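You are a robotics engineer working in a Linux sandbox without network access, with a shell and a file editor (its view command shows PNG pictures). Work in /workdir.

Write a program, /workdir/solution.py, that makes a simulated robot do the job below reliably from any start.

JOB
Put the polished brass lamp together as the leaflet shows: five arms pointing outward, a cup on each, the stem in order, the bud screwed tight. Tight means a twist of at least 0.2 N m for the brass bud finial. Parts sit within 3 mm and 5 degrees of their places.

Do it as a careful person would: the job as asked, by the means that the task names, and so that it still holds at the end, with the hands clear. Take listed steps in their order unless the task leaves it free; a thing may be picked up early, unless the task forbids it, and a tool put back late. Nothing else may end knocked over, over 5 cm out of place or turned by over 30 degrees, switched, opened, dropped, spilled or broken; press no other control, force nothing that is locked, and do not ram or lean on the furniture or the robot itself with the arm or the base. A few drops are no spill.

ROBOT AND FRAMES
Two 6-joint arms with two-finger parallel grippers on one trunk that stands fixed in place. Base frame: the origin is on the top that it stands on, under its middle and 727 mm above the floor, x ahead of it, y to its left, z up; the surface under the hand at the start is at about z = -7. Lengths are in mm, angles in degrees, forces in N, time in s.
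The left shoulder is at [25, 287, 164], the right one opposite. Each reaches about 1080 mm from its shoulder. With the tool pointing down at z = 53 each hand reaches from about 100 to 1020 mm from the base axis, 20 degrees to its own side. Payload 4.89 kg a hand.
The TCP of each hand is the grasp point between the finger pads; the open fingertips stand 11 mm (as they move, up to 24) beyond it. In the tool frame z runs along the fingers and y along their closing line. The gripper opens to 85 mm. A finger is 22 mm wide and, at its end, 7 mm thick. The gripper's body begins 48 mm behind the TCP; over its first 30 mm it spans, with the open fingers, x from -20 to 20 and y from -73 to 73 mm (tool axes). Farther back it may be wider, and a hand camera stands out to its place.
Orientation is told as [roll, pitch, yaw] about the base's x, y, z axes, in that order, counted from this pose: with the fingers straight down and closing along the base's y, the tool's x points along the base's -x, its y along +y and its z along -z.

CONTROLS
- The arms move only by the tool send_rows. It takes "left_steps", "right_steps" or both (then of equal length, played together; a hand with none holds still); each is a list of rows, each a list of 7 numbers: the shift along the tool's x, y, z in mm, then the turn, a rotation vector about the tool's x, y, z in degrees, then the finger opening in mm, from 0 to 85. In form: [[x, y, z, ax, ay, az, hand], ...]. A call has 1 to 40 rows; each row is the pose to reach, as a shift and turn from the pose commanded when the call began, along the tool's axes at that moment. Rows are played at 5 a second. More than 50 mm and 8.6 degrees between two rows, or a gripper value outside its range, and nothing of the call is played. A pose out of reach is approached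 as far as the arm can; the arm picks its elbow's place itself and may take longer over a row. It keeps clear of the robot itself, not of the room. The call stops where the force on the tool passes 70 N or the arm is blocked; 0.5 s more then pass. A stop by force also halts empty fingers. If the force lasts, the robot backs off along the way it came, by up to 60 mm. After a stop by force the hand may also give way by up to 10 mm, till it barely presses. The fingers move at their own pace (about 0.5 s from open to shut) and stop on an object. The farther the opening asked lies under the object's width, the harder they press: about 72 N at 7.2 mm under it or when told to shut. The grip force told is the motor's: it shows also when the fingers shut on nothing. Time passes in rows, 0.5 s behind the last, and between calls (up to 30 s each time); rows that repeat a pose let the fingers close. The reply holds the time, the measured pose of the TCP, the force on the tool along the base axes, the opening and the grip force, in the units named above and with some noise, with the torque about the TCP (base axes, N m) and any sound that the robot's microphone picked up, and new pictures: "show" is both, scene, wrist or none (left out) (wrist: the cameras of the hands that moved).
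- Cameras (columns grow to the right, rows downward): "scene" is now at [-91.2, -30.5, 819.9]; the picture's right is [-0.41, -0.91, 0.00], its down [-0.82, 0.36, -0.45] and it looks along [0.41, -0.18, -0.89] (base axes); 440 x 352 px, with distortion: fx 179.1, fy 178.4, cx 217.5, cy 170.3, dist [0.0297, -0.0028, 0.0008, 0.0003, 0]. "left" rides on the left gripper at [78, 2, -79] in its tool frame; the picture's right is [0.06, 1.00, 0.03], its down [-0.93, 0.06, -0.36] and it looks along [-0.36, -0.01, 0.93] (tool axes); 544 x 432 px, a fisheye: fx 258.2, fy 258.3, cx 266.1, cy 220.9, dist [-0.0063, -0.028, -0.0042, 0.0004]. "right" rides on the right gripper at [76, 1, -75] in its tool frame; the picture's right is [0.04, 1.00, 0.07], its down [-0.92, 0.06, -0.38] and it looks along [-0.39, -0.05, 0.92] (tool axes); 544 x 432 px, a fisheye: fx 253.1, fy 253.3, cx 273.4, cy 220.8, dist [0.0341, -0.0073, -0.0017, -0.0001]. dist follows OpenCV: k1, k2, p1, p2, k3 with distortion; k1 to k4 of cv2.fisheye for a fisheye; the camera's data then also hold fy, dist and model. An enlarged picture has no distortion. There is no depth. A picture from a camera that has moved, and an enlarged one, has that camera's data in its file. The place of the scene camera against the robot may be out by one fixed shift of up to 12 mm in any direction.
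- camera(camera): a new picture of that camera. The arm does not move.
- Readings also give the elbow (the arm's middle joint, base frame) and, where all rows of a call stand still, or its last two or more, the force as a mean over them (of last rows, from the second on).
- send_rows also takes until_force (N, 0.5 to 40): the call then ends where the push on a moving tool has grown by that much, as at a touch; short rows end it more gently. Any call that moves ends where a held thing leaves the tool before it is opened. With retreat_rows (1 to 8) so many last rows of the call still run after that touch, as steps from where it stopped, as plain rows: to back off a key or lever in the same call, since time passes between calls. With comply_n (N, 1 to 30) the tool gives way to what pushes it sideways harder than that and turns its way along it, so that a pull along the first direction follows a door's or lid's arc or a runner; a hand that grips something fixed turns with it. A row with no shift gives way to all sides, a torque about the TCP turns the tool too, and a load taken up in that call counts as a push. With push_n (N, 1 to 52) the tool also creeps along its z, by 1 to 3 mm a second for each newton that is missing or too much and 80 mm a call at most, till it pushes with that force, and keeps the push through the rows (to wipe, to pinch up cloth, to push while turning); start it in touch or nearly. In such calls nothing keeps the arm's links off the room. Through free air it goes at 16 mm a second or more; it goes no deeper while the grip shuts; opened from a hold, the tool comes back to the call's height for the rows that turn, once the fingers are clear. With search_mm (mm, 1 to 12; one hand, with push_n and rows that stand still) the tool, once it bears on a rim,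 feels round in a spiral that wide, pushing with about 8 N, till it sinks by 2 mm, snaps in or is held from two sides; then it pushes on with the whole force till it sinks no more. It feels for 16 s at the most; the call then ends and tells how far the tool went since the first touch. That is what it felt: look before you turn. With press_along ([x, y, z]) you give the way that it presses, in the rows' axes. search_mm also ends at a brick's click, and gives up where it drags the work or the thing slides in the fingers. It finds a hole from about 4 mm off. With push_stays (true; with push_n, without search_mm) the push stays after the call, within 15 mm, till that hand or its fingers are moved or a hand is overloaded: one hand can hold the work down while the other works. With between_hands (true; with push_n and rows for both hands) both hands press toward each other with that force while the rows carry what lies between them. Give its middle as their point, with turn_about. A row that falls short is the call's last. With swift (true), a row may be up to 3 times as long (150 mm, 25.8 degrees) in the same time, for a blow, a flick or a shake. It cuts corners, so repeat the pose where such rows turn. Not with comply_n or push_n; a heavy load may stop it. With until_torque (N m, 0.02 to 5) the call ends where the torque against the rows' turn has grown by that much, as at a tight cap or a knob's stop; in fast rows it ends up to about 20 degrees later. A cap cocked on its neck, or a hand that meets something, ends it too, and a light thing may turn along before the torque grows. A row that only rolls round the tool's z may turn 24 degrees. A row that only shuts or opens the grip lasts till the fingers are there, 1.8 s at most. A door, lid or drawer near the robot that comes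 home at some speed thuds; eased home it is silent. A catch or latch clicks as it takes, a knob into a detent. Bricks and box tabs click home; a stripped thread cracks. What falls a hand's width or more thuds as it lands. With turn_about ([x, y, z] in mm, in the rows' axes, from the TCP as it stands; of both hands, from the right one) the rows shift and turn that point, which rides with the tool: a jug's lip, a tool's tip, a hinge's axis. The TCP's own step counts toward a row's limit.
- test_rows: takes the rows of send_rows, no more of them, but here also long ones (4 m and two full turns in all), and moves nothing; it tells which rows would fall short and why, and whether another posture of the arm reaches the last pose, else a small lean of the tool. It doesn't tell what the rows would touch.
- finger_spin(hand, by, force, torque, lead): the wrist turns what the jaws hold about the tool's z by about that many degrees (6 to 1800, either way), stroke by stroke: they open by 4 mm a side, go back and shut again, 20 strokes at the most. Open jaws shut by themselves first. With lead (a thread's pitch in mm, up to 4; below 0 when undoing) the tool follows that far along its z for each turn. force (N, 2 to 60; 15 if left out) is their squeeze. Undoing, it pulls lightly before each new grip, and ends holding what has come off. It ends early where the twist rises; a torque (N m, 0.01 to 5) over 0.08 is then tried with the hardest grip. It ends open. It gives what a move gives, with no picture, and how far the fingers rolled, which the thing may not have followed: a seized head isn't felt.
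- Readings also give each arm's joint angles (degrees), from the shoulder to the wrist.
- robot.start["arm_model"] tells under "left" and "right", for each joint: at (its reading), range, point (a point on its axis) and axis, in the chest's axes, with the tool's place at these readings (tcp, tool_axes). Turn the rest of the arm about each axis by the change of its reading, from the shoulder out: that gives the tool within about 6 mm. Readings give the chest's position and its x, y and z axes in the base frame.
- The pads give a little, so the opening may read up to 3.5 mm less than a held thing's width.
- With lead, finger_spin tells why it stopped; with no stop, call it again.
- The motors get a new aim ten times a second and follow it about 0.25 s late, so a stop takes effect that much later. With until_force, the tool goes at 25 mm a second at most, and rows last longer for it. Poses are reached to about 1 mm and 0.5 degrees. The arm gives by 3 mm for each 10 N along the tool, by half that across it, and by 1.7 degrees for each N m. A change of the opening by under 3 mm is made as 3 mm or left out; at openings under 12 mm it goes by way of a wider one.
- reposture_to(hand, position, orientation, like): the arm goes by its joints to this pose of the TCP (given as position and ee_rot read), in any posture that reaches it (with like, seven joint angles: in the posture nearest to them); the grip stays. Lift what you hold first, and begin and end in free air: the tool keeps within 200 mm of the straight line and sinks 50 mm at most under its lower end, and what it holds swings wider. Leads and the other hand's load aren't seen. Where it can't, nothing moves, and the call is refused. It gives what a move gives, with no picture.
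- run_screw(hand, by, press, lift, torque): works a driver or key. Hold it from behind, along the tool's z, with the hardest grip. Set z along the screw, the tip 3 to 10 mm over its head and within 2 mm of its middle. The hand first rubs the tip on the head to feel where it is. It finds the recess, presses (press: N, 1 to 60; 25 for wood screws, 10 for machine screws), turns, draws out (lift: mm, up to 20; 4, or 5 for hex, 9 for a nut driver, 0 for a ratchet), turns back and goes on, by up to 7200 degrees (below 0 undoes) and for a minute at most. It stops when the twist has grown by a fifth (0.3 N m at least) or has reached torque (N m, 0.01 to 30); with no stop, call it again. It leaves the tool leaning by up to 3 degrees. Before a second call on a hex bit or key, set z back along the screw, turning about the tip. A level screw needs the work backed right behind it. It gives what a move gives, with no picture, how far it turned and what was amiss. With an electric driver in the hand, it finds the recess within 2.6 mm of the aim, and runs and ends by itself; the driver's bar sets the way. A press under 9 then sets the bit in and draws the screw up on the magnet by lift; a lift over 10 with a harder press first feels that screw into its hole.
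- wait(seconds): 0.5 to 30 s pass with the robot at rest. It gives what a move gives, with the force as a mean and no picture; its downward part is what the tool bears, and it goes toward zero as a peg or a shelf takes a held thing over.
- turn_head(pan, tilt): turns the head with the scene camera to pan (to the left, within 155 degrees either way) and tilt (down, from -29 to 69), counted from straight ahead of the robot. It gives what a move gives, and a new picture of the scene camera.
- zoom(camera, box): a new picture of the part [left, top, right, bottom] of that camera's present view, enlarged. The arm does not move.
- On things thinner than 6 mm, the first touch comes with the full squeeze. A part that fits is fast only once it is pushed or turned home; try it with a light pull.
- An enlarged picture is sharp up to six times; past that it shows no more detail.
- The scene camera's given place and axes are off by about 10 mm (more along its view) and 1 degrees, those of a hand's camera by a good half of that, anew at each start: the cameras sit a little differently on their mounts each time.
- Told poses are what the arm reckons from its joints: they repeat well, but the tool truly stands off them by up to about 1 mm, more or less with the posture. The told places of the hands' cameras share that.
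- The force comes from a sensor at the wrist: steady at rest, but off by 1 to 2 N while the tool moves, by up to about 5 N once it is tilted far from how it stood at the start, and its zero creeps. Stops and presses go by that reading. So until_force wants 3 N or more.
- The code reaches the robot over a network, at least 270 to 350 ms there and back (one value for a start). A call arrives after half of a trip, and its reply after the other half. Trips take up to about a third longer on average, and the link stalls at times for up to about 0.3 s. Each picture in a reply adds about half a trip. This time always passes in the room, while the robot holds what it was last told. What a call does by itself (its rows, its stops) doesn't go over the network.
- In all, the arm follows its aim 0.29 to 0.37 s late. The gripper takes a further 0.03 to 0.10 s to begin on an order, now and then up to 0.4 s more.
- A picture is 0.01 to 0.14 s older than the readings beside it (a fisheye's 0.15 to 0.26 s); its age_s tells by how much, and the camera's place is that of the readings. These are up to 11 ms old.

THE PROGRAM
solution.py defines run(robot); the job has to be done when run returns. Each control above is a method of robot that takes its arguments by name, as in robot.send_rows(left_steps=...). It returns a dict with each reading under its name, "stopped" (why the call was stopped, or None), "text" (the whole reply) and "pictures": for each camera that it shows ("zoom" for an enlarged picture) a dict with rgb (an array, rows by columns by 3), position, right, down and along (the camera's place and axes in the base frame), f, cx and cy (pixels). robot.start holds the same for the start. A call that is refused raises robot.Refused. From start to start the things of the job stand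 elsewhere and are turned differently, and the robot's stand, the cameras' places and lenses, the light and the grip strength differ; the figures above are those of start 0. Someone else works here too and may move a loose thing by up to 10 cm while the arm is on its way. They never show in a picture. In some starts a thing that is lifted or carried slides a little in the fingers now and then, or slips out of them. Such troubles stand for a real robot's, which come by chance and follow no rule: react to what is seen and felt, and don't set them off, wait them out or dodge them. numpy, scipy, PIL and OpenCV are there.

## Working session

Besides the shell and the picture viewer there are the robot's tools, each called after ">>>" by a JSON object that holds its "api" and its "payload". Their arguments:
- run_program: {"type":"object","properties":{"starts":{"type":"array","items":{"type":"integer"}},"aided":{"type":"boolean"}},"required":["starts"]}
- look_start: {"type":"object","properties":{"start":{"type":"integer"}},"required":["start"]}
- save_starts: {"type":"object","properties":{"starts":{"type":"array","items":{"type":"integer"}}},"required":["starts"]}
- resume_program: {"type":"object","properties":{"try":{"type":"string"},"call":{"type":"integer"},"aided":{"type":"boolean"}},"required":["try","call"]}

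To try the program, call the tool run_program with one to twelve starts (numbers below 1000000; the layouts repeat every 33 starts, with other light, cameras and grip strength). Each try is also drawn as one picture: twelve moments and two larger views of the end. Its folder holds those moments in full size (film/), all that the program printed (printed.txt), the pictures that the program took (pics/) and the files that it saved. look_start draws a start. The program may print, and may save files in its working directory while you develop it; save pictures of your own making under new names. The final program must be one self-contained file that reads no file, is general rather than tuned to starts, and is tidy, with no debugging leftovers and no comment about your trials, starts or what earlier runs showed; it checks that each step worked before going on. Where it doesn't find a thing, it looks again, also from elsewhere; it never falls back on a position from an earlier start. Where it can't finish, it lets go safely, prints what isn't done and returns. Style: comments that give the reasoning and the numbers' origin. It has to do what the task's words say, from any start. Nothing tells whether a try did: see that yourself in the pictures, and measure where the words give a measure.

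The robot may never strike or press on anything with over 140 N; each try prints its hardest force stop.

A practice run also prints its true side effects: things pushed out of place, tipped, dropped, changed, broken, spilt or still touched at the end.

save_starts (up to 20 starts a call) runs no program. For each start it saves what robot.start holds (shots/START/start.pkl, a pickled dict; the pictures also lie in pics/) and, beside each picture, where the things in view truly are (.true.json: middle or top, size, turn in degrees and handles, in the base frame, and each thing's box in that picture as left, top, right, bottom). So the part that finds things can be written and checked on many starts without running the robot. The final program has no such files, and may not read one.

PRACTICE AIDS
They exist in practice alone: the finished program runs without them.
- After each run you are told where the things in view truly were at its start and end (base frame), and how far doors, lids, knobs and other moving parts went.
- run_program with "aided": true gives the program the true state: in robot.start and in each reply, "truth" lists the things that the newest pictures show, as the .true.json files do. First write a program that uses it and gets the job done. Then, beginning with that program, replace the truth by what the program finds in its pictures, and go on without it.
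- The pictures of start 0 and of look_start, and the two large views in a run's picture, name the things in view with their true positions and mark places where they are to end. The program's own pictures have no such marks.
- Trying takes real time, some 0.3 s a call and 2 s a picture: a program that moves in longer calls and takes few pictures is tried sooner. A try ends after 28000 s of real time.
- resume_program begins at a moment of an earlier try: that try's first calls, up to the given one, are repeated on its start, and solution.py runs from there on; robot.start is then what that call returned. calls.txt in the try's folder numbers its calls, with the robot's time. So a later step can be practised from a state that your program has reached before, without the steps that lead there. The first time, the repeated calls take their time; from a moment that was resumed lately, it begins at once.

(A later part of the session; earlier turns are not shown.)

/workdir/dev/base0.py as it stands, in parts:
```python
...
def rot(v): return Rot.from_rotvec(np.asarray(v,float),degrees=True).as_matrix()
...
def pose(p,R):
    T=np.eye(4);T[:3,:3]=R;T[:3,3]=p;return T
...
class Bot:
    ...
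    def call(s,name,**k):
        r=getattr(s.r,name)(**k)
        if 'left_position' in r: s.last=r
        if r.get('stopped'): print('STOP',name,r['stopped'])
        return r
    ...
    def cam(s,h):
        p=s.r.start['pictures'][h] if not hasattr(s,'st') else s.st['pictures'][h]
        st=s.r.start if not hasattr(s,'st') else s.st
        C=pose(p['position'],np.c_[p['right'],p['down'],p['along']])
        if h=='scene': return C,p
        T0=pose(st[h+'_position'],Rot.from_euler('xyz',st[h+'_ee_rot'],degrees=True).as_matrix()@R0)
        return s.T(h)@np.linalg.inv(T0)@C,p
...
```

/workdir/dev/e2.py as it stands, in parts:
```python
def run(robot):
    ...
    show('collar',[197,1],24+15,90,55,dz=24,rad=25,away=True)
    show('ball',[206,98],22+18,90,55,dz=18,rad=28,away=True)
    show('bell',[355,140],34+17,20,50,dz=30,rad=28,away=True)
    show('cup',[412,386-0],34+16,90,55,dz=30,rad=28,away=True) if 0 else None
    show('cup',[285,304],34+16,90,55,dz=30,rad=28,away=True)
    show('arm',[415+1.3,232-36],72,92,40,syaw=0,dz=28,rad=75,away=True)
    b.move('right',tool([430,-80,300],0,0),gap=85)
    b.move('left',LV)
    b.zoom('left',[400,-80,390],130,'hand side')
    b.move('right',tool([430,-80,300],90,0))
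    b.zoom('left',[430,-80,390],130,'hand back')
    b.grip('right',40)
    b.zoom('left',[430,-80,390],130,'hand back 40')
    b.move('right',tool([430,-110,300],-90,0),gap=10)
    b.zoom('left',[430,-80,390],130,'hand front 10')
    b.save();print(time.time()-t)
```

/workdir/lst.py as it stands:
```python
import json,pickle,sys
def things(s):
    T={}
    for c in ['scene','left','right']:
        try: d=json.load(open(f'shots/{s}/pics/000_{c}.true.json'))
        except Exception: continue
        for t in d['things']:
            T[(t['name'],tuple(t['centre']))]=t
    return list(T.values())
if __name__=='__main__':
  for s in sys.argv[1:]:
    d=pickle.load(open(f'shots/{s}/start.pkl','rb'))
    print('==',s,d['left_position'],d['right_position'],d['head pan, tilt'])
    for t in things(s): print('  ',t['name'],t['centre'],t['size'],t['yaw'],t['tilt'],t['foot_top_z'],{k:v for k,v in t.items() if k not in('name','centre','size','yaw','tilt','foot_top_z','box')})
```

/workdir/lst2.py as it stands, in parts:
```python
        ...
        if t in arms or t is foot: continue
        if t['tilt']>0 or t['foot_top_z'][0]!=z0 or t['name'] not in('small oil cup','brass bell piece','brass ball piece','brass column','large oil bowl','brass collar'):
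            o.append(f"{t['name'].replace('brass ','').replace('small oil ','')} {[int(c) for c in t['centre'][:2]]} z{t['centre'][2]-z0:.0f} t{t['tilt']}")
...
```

View /workdir/pics/m1.png

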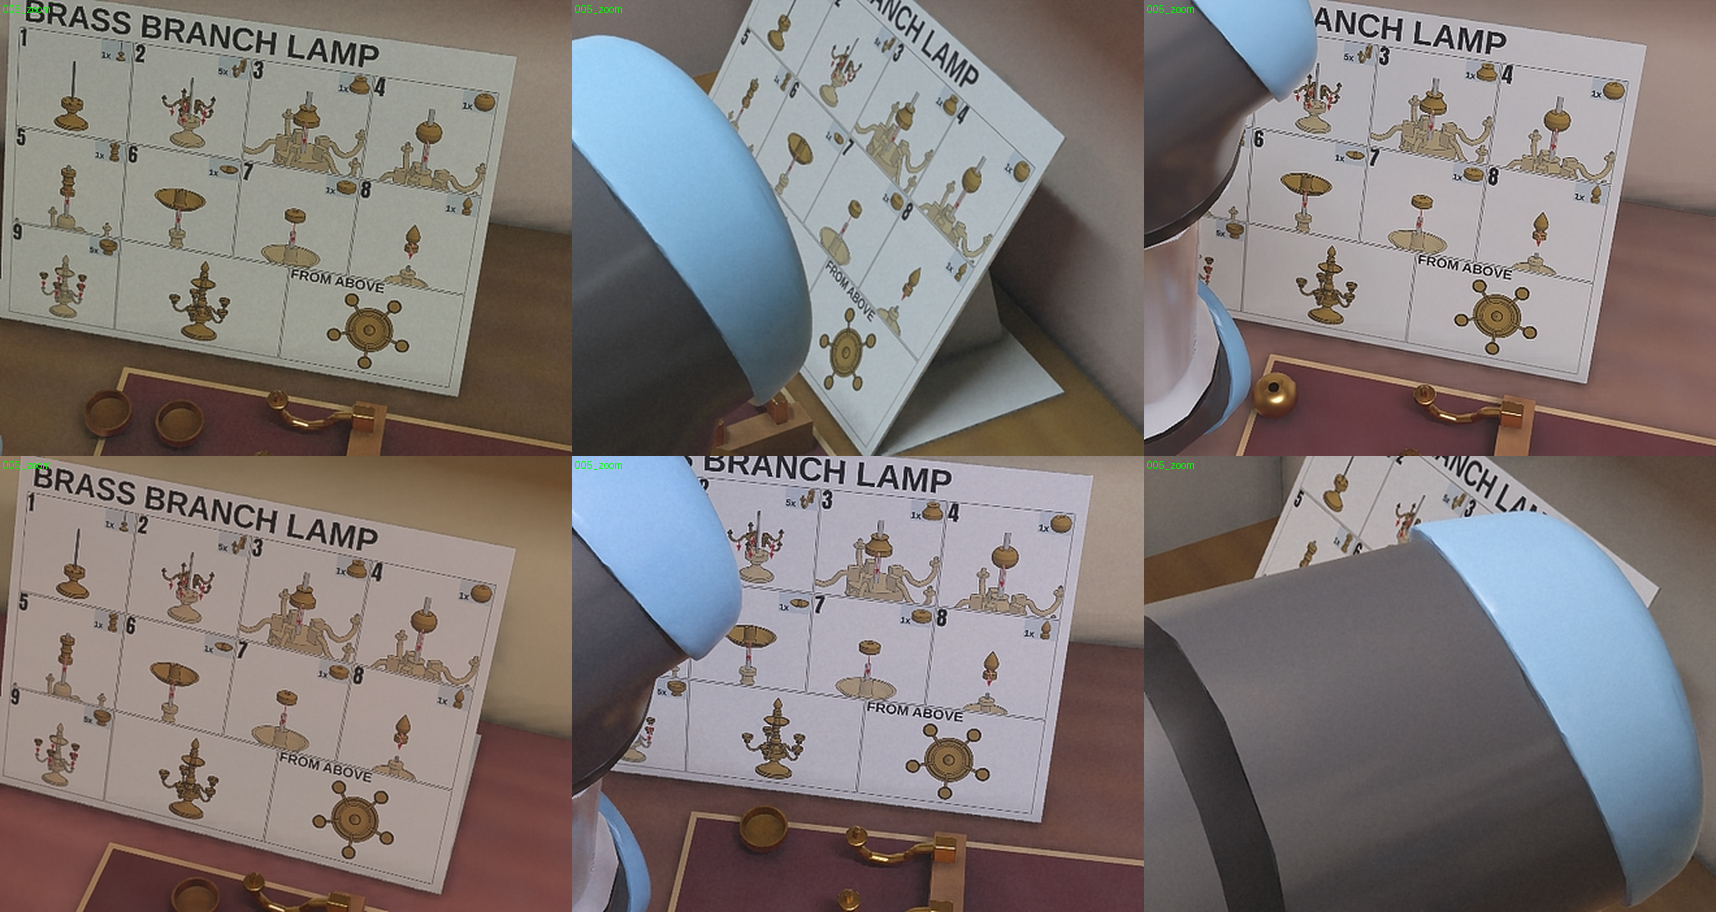

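View /workdir/pics/m0.png

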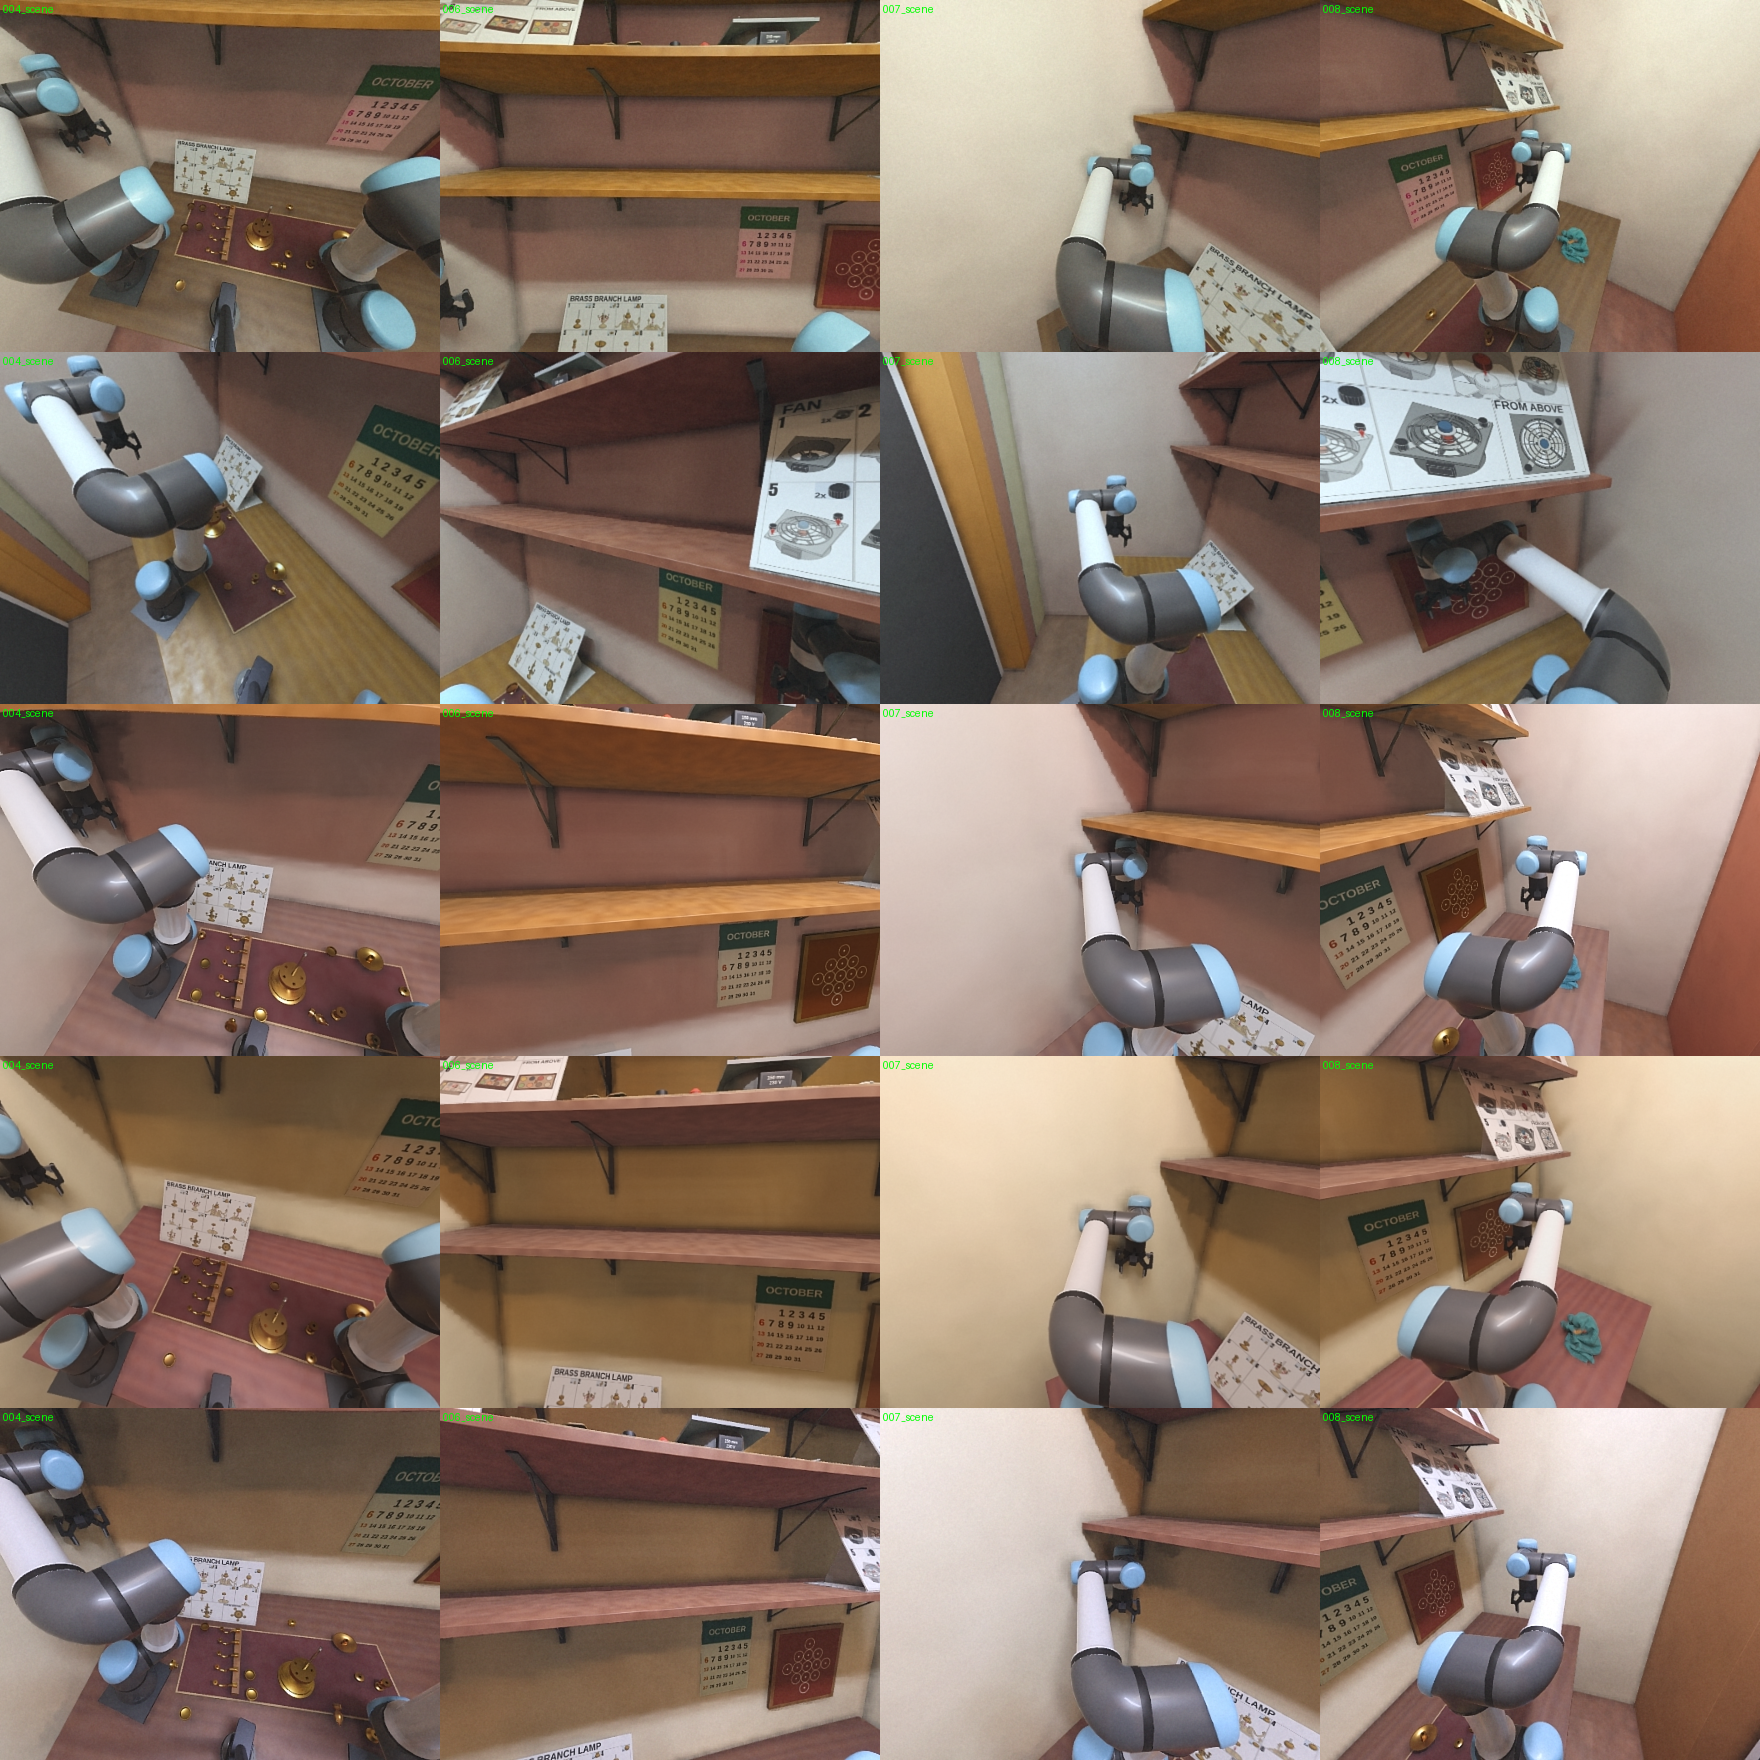

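```bash
cd /workdir; cat > dev/ortho.py <<'E'
import sys; sys.path.insert(0,'/workdir');sys.path.insert(0,'/workdir/dev')
from base0 import *
from lst import things
def proj(p,P):
    q=(P-p['position'])@np.c_[p['right'],p['down'],p['along']]
    x,y,z=q[...,0],q[...,1],q[...,2]
    if p.get('model')=='fisheye':
        r=np.hypot(x,y)+1e-9;t=np.arctan2(r,z);k=p['dist'];td=t*(1+k[0]*t**2+k[1]*t**4+k[2]*t**6+k[3]*t**8)
        a,b=x/r*td,y/r*td;ok=t<1.05
    else:
        ok=z>1;a,b=x/z,y/z
        if 'dist' in p:
            k1,k2,p1,p2,k3=p['dist'];r2=a*a+b*b;g=1+k1*r2+k2*r2**2+k3*r2**3;ok&=r2<3.5
            a,b=a*g+2*p1*a*b+p2*(r2+2*a*a),b*g+p1*(r2+2*b*b)+2*p2*a*b
    u=p['cx']+p['f']*a;v=p['cy']+p.get('fy',p['f'])*b
    return np.where(ok,u,-99).astype('f4'),np.where(ok,v,-99).astype('f4')
def rackframe(T):
    arms=[t for t in T if 'arm' in t['name']];C=np.array([a['centre'] for a in arms]);d=C[-1]-C[0]
    z0=[t for t in T if 'foot' in t['name']][0]['foot_top_z'][0]
    return pose([*C.mean(0)[:2],z0],rot([0,0,np.degrees(np.arctan2(d[1],d[0]))]))
if __name__=='__main__':
    xs=np.arange(700,-700,-1.5);ys=np.arange(900,-1700,-1.5)
    G=np.stack([*np.meshgrid(xs,ys,indexing='ij'),np.full((len(xs),len(ys)),-9.)],-1)
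    ims=[];pts=[]
    for s in range(33):
        T=things(s);F=rackframe(T);d=pickle.load(open(f'shots/{s}/start.pkl','rb'));p=d['pictures']['scene']
        u,v=proj(p,G@F[:3,:3].T+F[:3,3]);ims.append(cv2.remap(p['rgb'],u,v,cv2.INTER_LINEAR))
        I=np.linalg.inv(F)
        for t in T: pts.append((t['name'],I[:3,:3]@t['centre']+I[:3,3]))
        for n,P in (('L',[60,420,0]),('R',[60,-420,0]),('P',[0,0,0])): pts.append((n,I[:3,:3]@P+I[:3,3]))
    A=np.array(ims);m=(A.sum(-1)>0).sum(0)[...,None];im=np.clip(A.sum(0,dtype='f4')/np.maximum(m,1)*1.4,0,255).astype('u1')
    for x in range(-600,701,100):
        r=int((700-x)/1.5);im[r,::4]=0;cv2.putText(im,str(x),(0,r),0,.5,(255,255,0))
    for y in range(-1600,901,100):
        c=int((900-y)/1.5);im[::4,c]=0;cv2.putText(im,str(y),(c,12),0,.4,(255,255,0))
    for n,P in pts:
        col={'small oil cup':(0,255,0),'branch lamp foot':(255,0,0),'large oil bowl':(0,255,255),'L':(0,0,255),'R':(255,0,255),'P':(0,0,0)}.get(n,(255,255,255))
        cv2.circle(im,(int((900-P[1])/1.5),int((700-P[0])/1.5)),2,col,-1)
    cv2.imwrite('pics/m0.png',im[...,::-1])
E
python3 dev/ortho.py
```

```text
(no output)
```

View /workdir/pics/m0.png

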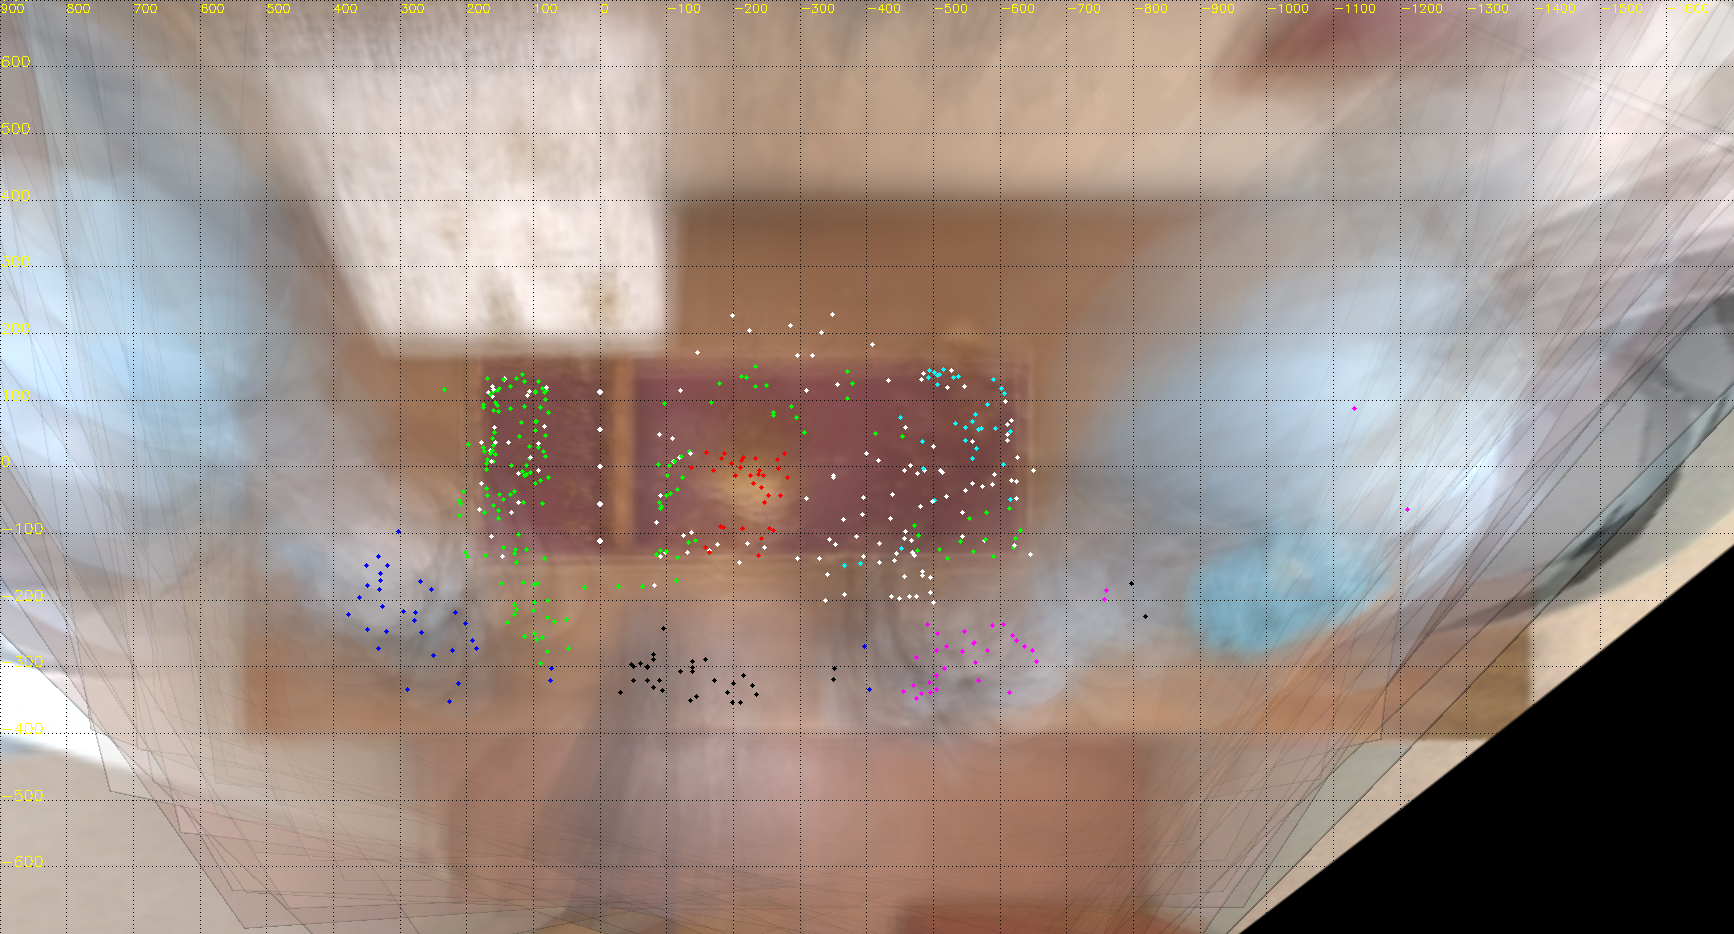

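```bash
cd /workdir; cat > dev/wire.py <<'E'
from ortho import *
import glob
def line(im,p,F,a,b,col,sc):
    P=np.linspace(a,b,60)@F[:3,:3].T+F[:3,3];u,v=proj(p,P)
    for i in range(59):
        if u[i]>-90 and u[i+1]>-90 and i%2==0: cv2.line(im,(int((u[i]+.5)*sc),int((v[i]+.5)*sc)),(int((u[i+1]+.5)*sc),int((v[i+1]+.5)*sc)),col,1)
XW,YL,YR=400,545,-1400;SX,SZ=100,745
L=[((XW,YL,-9),(XW,YR,-9)),((XW,YL,-9),(XW,YL,1200)),((XW,YR,-9),(XW,YR,1200)),((XW,YL,-9),(-400,YL,-9)),((XW,YR,-9),(-400,YR,-9)),((-400,YL,-9),(-400,YR,-9)),
 ((SX,YL,SZ),(SX,YR,SZ)),((SX,YL,SZ),(XW,YL,SZ)),((XW,YL,SZ+22),(XW,YR,SZ+22)),((SX,YL,SZ+22),(SX,YR,SZ+22)),
 ((170,-100,-9),(170,320,-9)),((270,-100,265),(270,320,265)),((170,-100,-9),(270,-100,265)),((170,320,-9),(270,320,265)),((-1000,YL,-729),(400,YL,-729)),((-1000,YR,-729),(400,YR,-729))]
for y in (480,40,-890,-1330): L+=[((XW,y,SZ-160),(XW-230,y,SZ))]
out=[]
for s,ks in ((0,(0,2)),(0,(3,4)),(11,(0,3)),(6,(0,2)),(22,(0,3)),(40,(0,4))):
    log=pickle.load(open(f'runs/007_start{s}/log.pkl','rb'));F=rackframe(log[0]['truth'])
    for k in ks:
        p=log[k]['pic'];im=cv2.resize(p['rgb'],None,fx=1.5,fy=1.5,interpolation=cv2.INTER_CUBIC)
        for a,b in L: line(im,p,F,a,b,(0,255,0),1.5)
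        out.append(im)
cv2.imwrite('pics/m0.png',np.vstack([np.hstack(out[i:i+3]) for i in range(0,12,3)])[...,::-1])
E
python3 dev/wire.py
```

```text
(no output)
```

View /workdir/pics/m0.png

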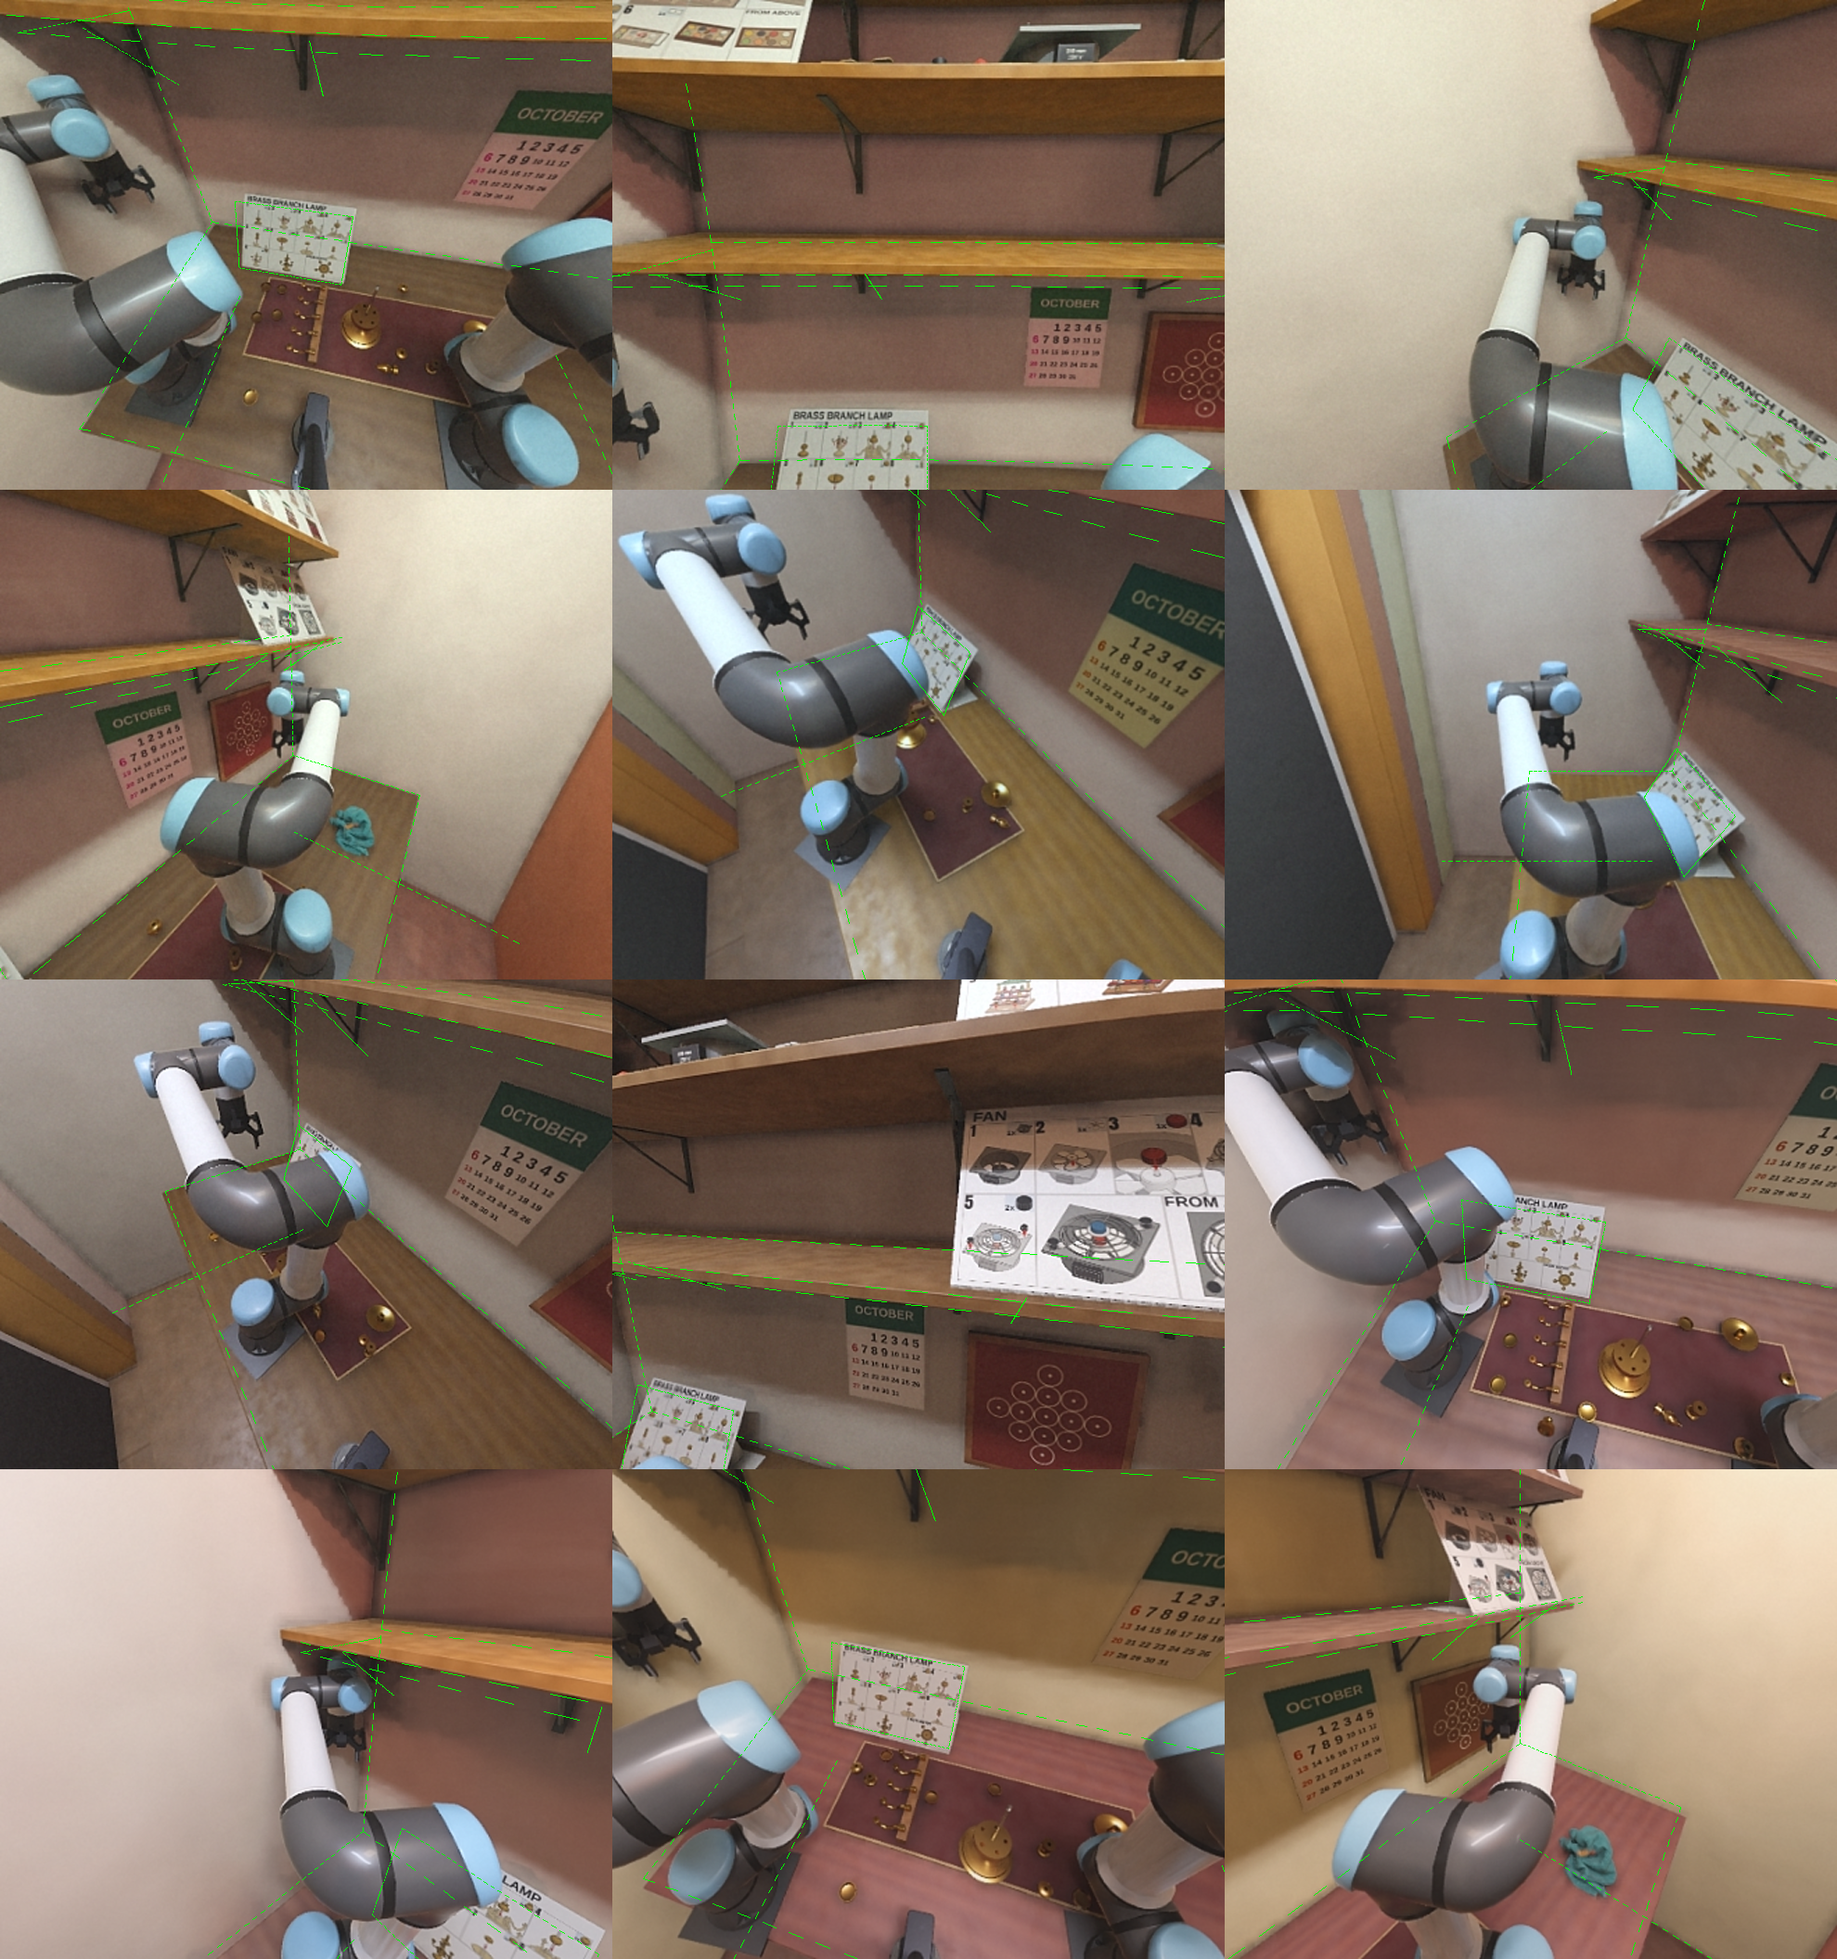

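```bash
cd /workdir; cat > dev/side.py <<'E'
from ortho import *
log=pickle.load(open('runs/006_start2/log.pkl','rb'))
def rect(e,x0,x1,z0,z1,sc,step=5):
    p=e['pic'];c=e['TR'][:3,3]
    xs=np.arange(x0,x1,1/sc);zs=np.arange(z1,z0,-1/sc)
    X,Zz=np.meshgrid(xs,zs);P=np.stack([X+c[0],X*0+c[1],Zz+c[2]],-1)
    u,v=proj(p,P);im=cv2.remap(p['rgb'],u,v,cv2.INTER_CUBIC);im=(255*(im/255.)**.7).astype('u1')
    for x in range(x0,x1,step):
        im[::5,int((x-x0)*sc)]=(0,255,255);cv2.putText(im,str(x),(int((x-x0)*sc),12),0,.4,(0,0,255))
    for z in range(z1,z0,-step):
        im[int((z1-z)*sc),::5]=(0,255,255);cv2.putText(im,str(z),(0,int((z1-z)*sc)),0,.4,(0,0,255))
    return im
L={e['tag']:e for e in log}
print(L['column side']['pic']['position'])
a=np.hstack([rect(L['column side'],-25,25,-75,-10,12),rect(L['collar side'],-25,25,-55,10,12),rect(L['ball side'],-25,25,-55,10,12)])
b=np.hstack([rect(L['bowl side'],-55,55,-55,-10,12),rect(L['arm peg'],-20,20,-55,-10,12)])
c=np.hstack([rect(L['hand side'],-120,80,-40,200,3,20),rect(L['hand back 40'],-100,100,-40,200,3,20),rect(L['hand back'],-100,100,-40,200,3,20)])
cv2.imwrite('pics/m0.png',np.vstack([a,b,c])[...,::-1])
E
python3 dev/side.py
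```

```text
[433.  209.6 382.1]
```

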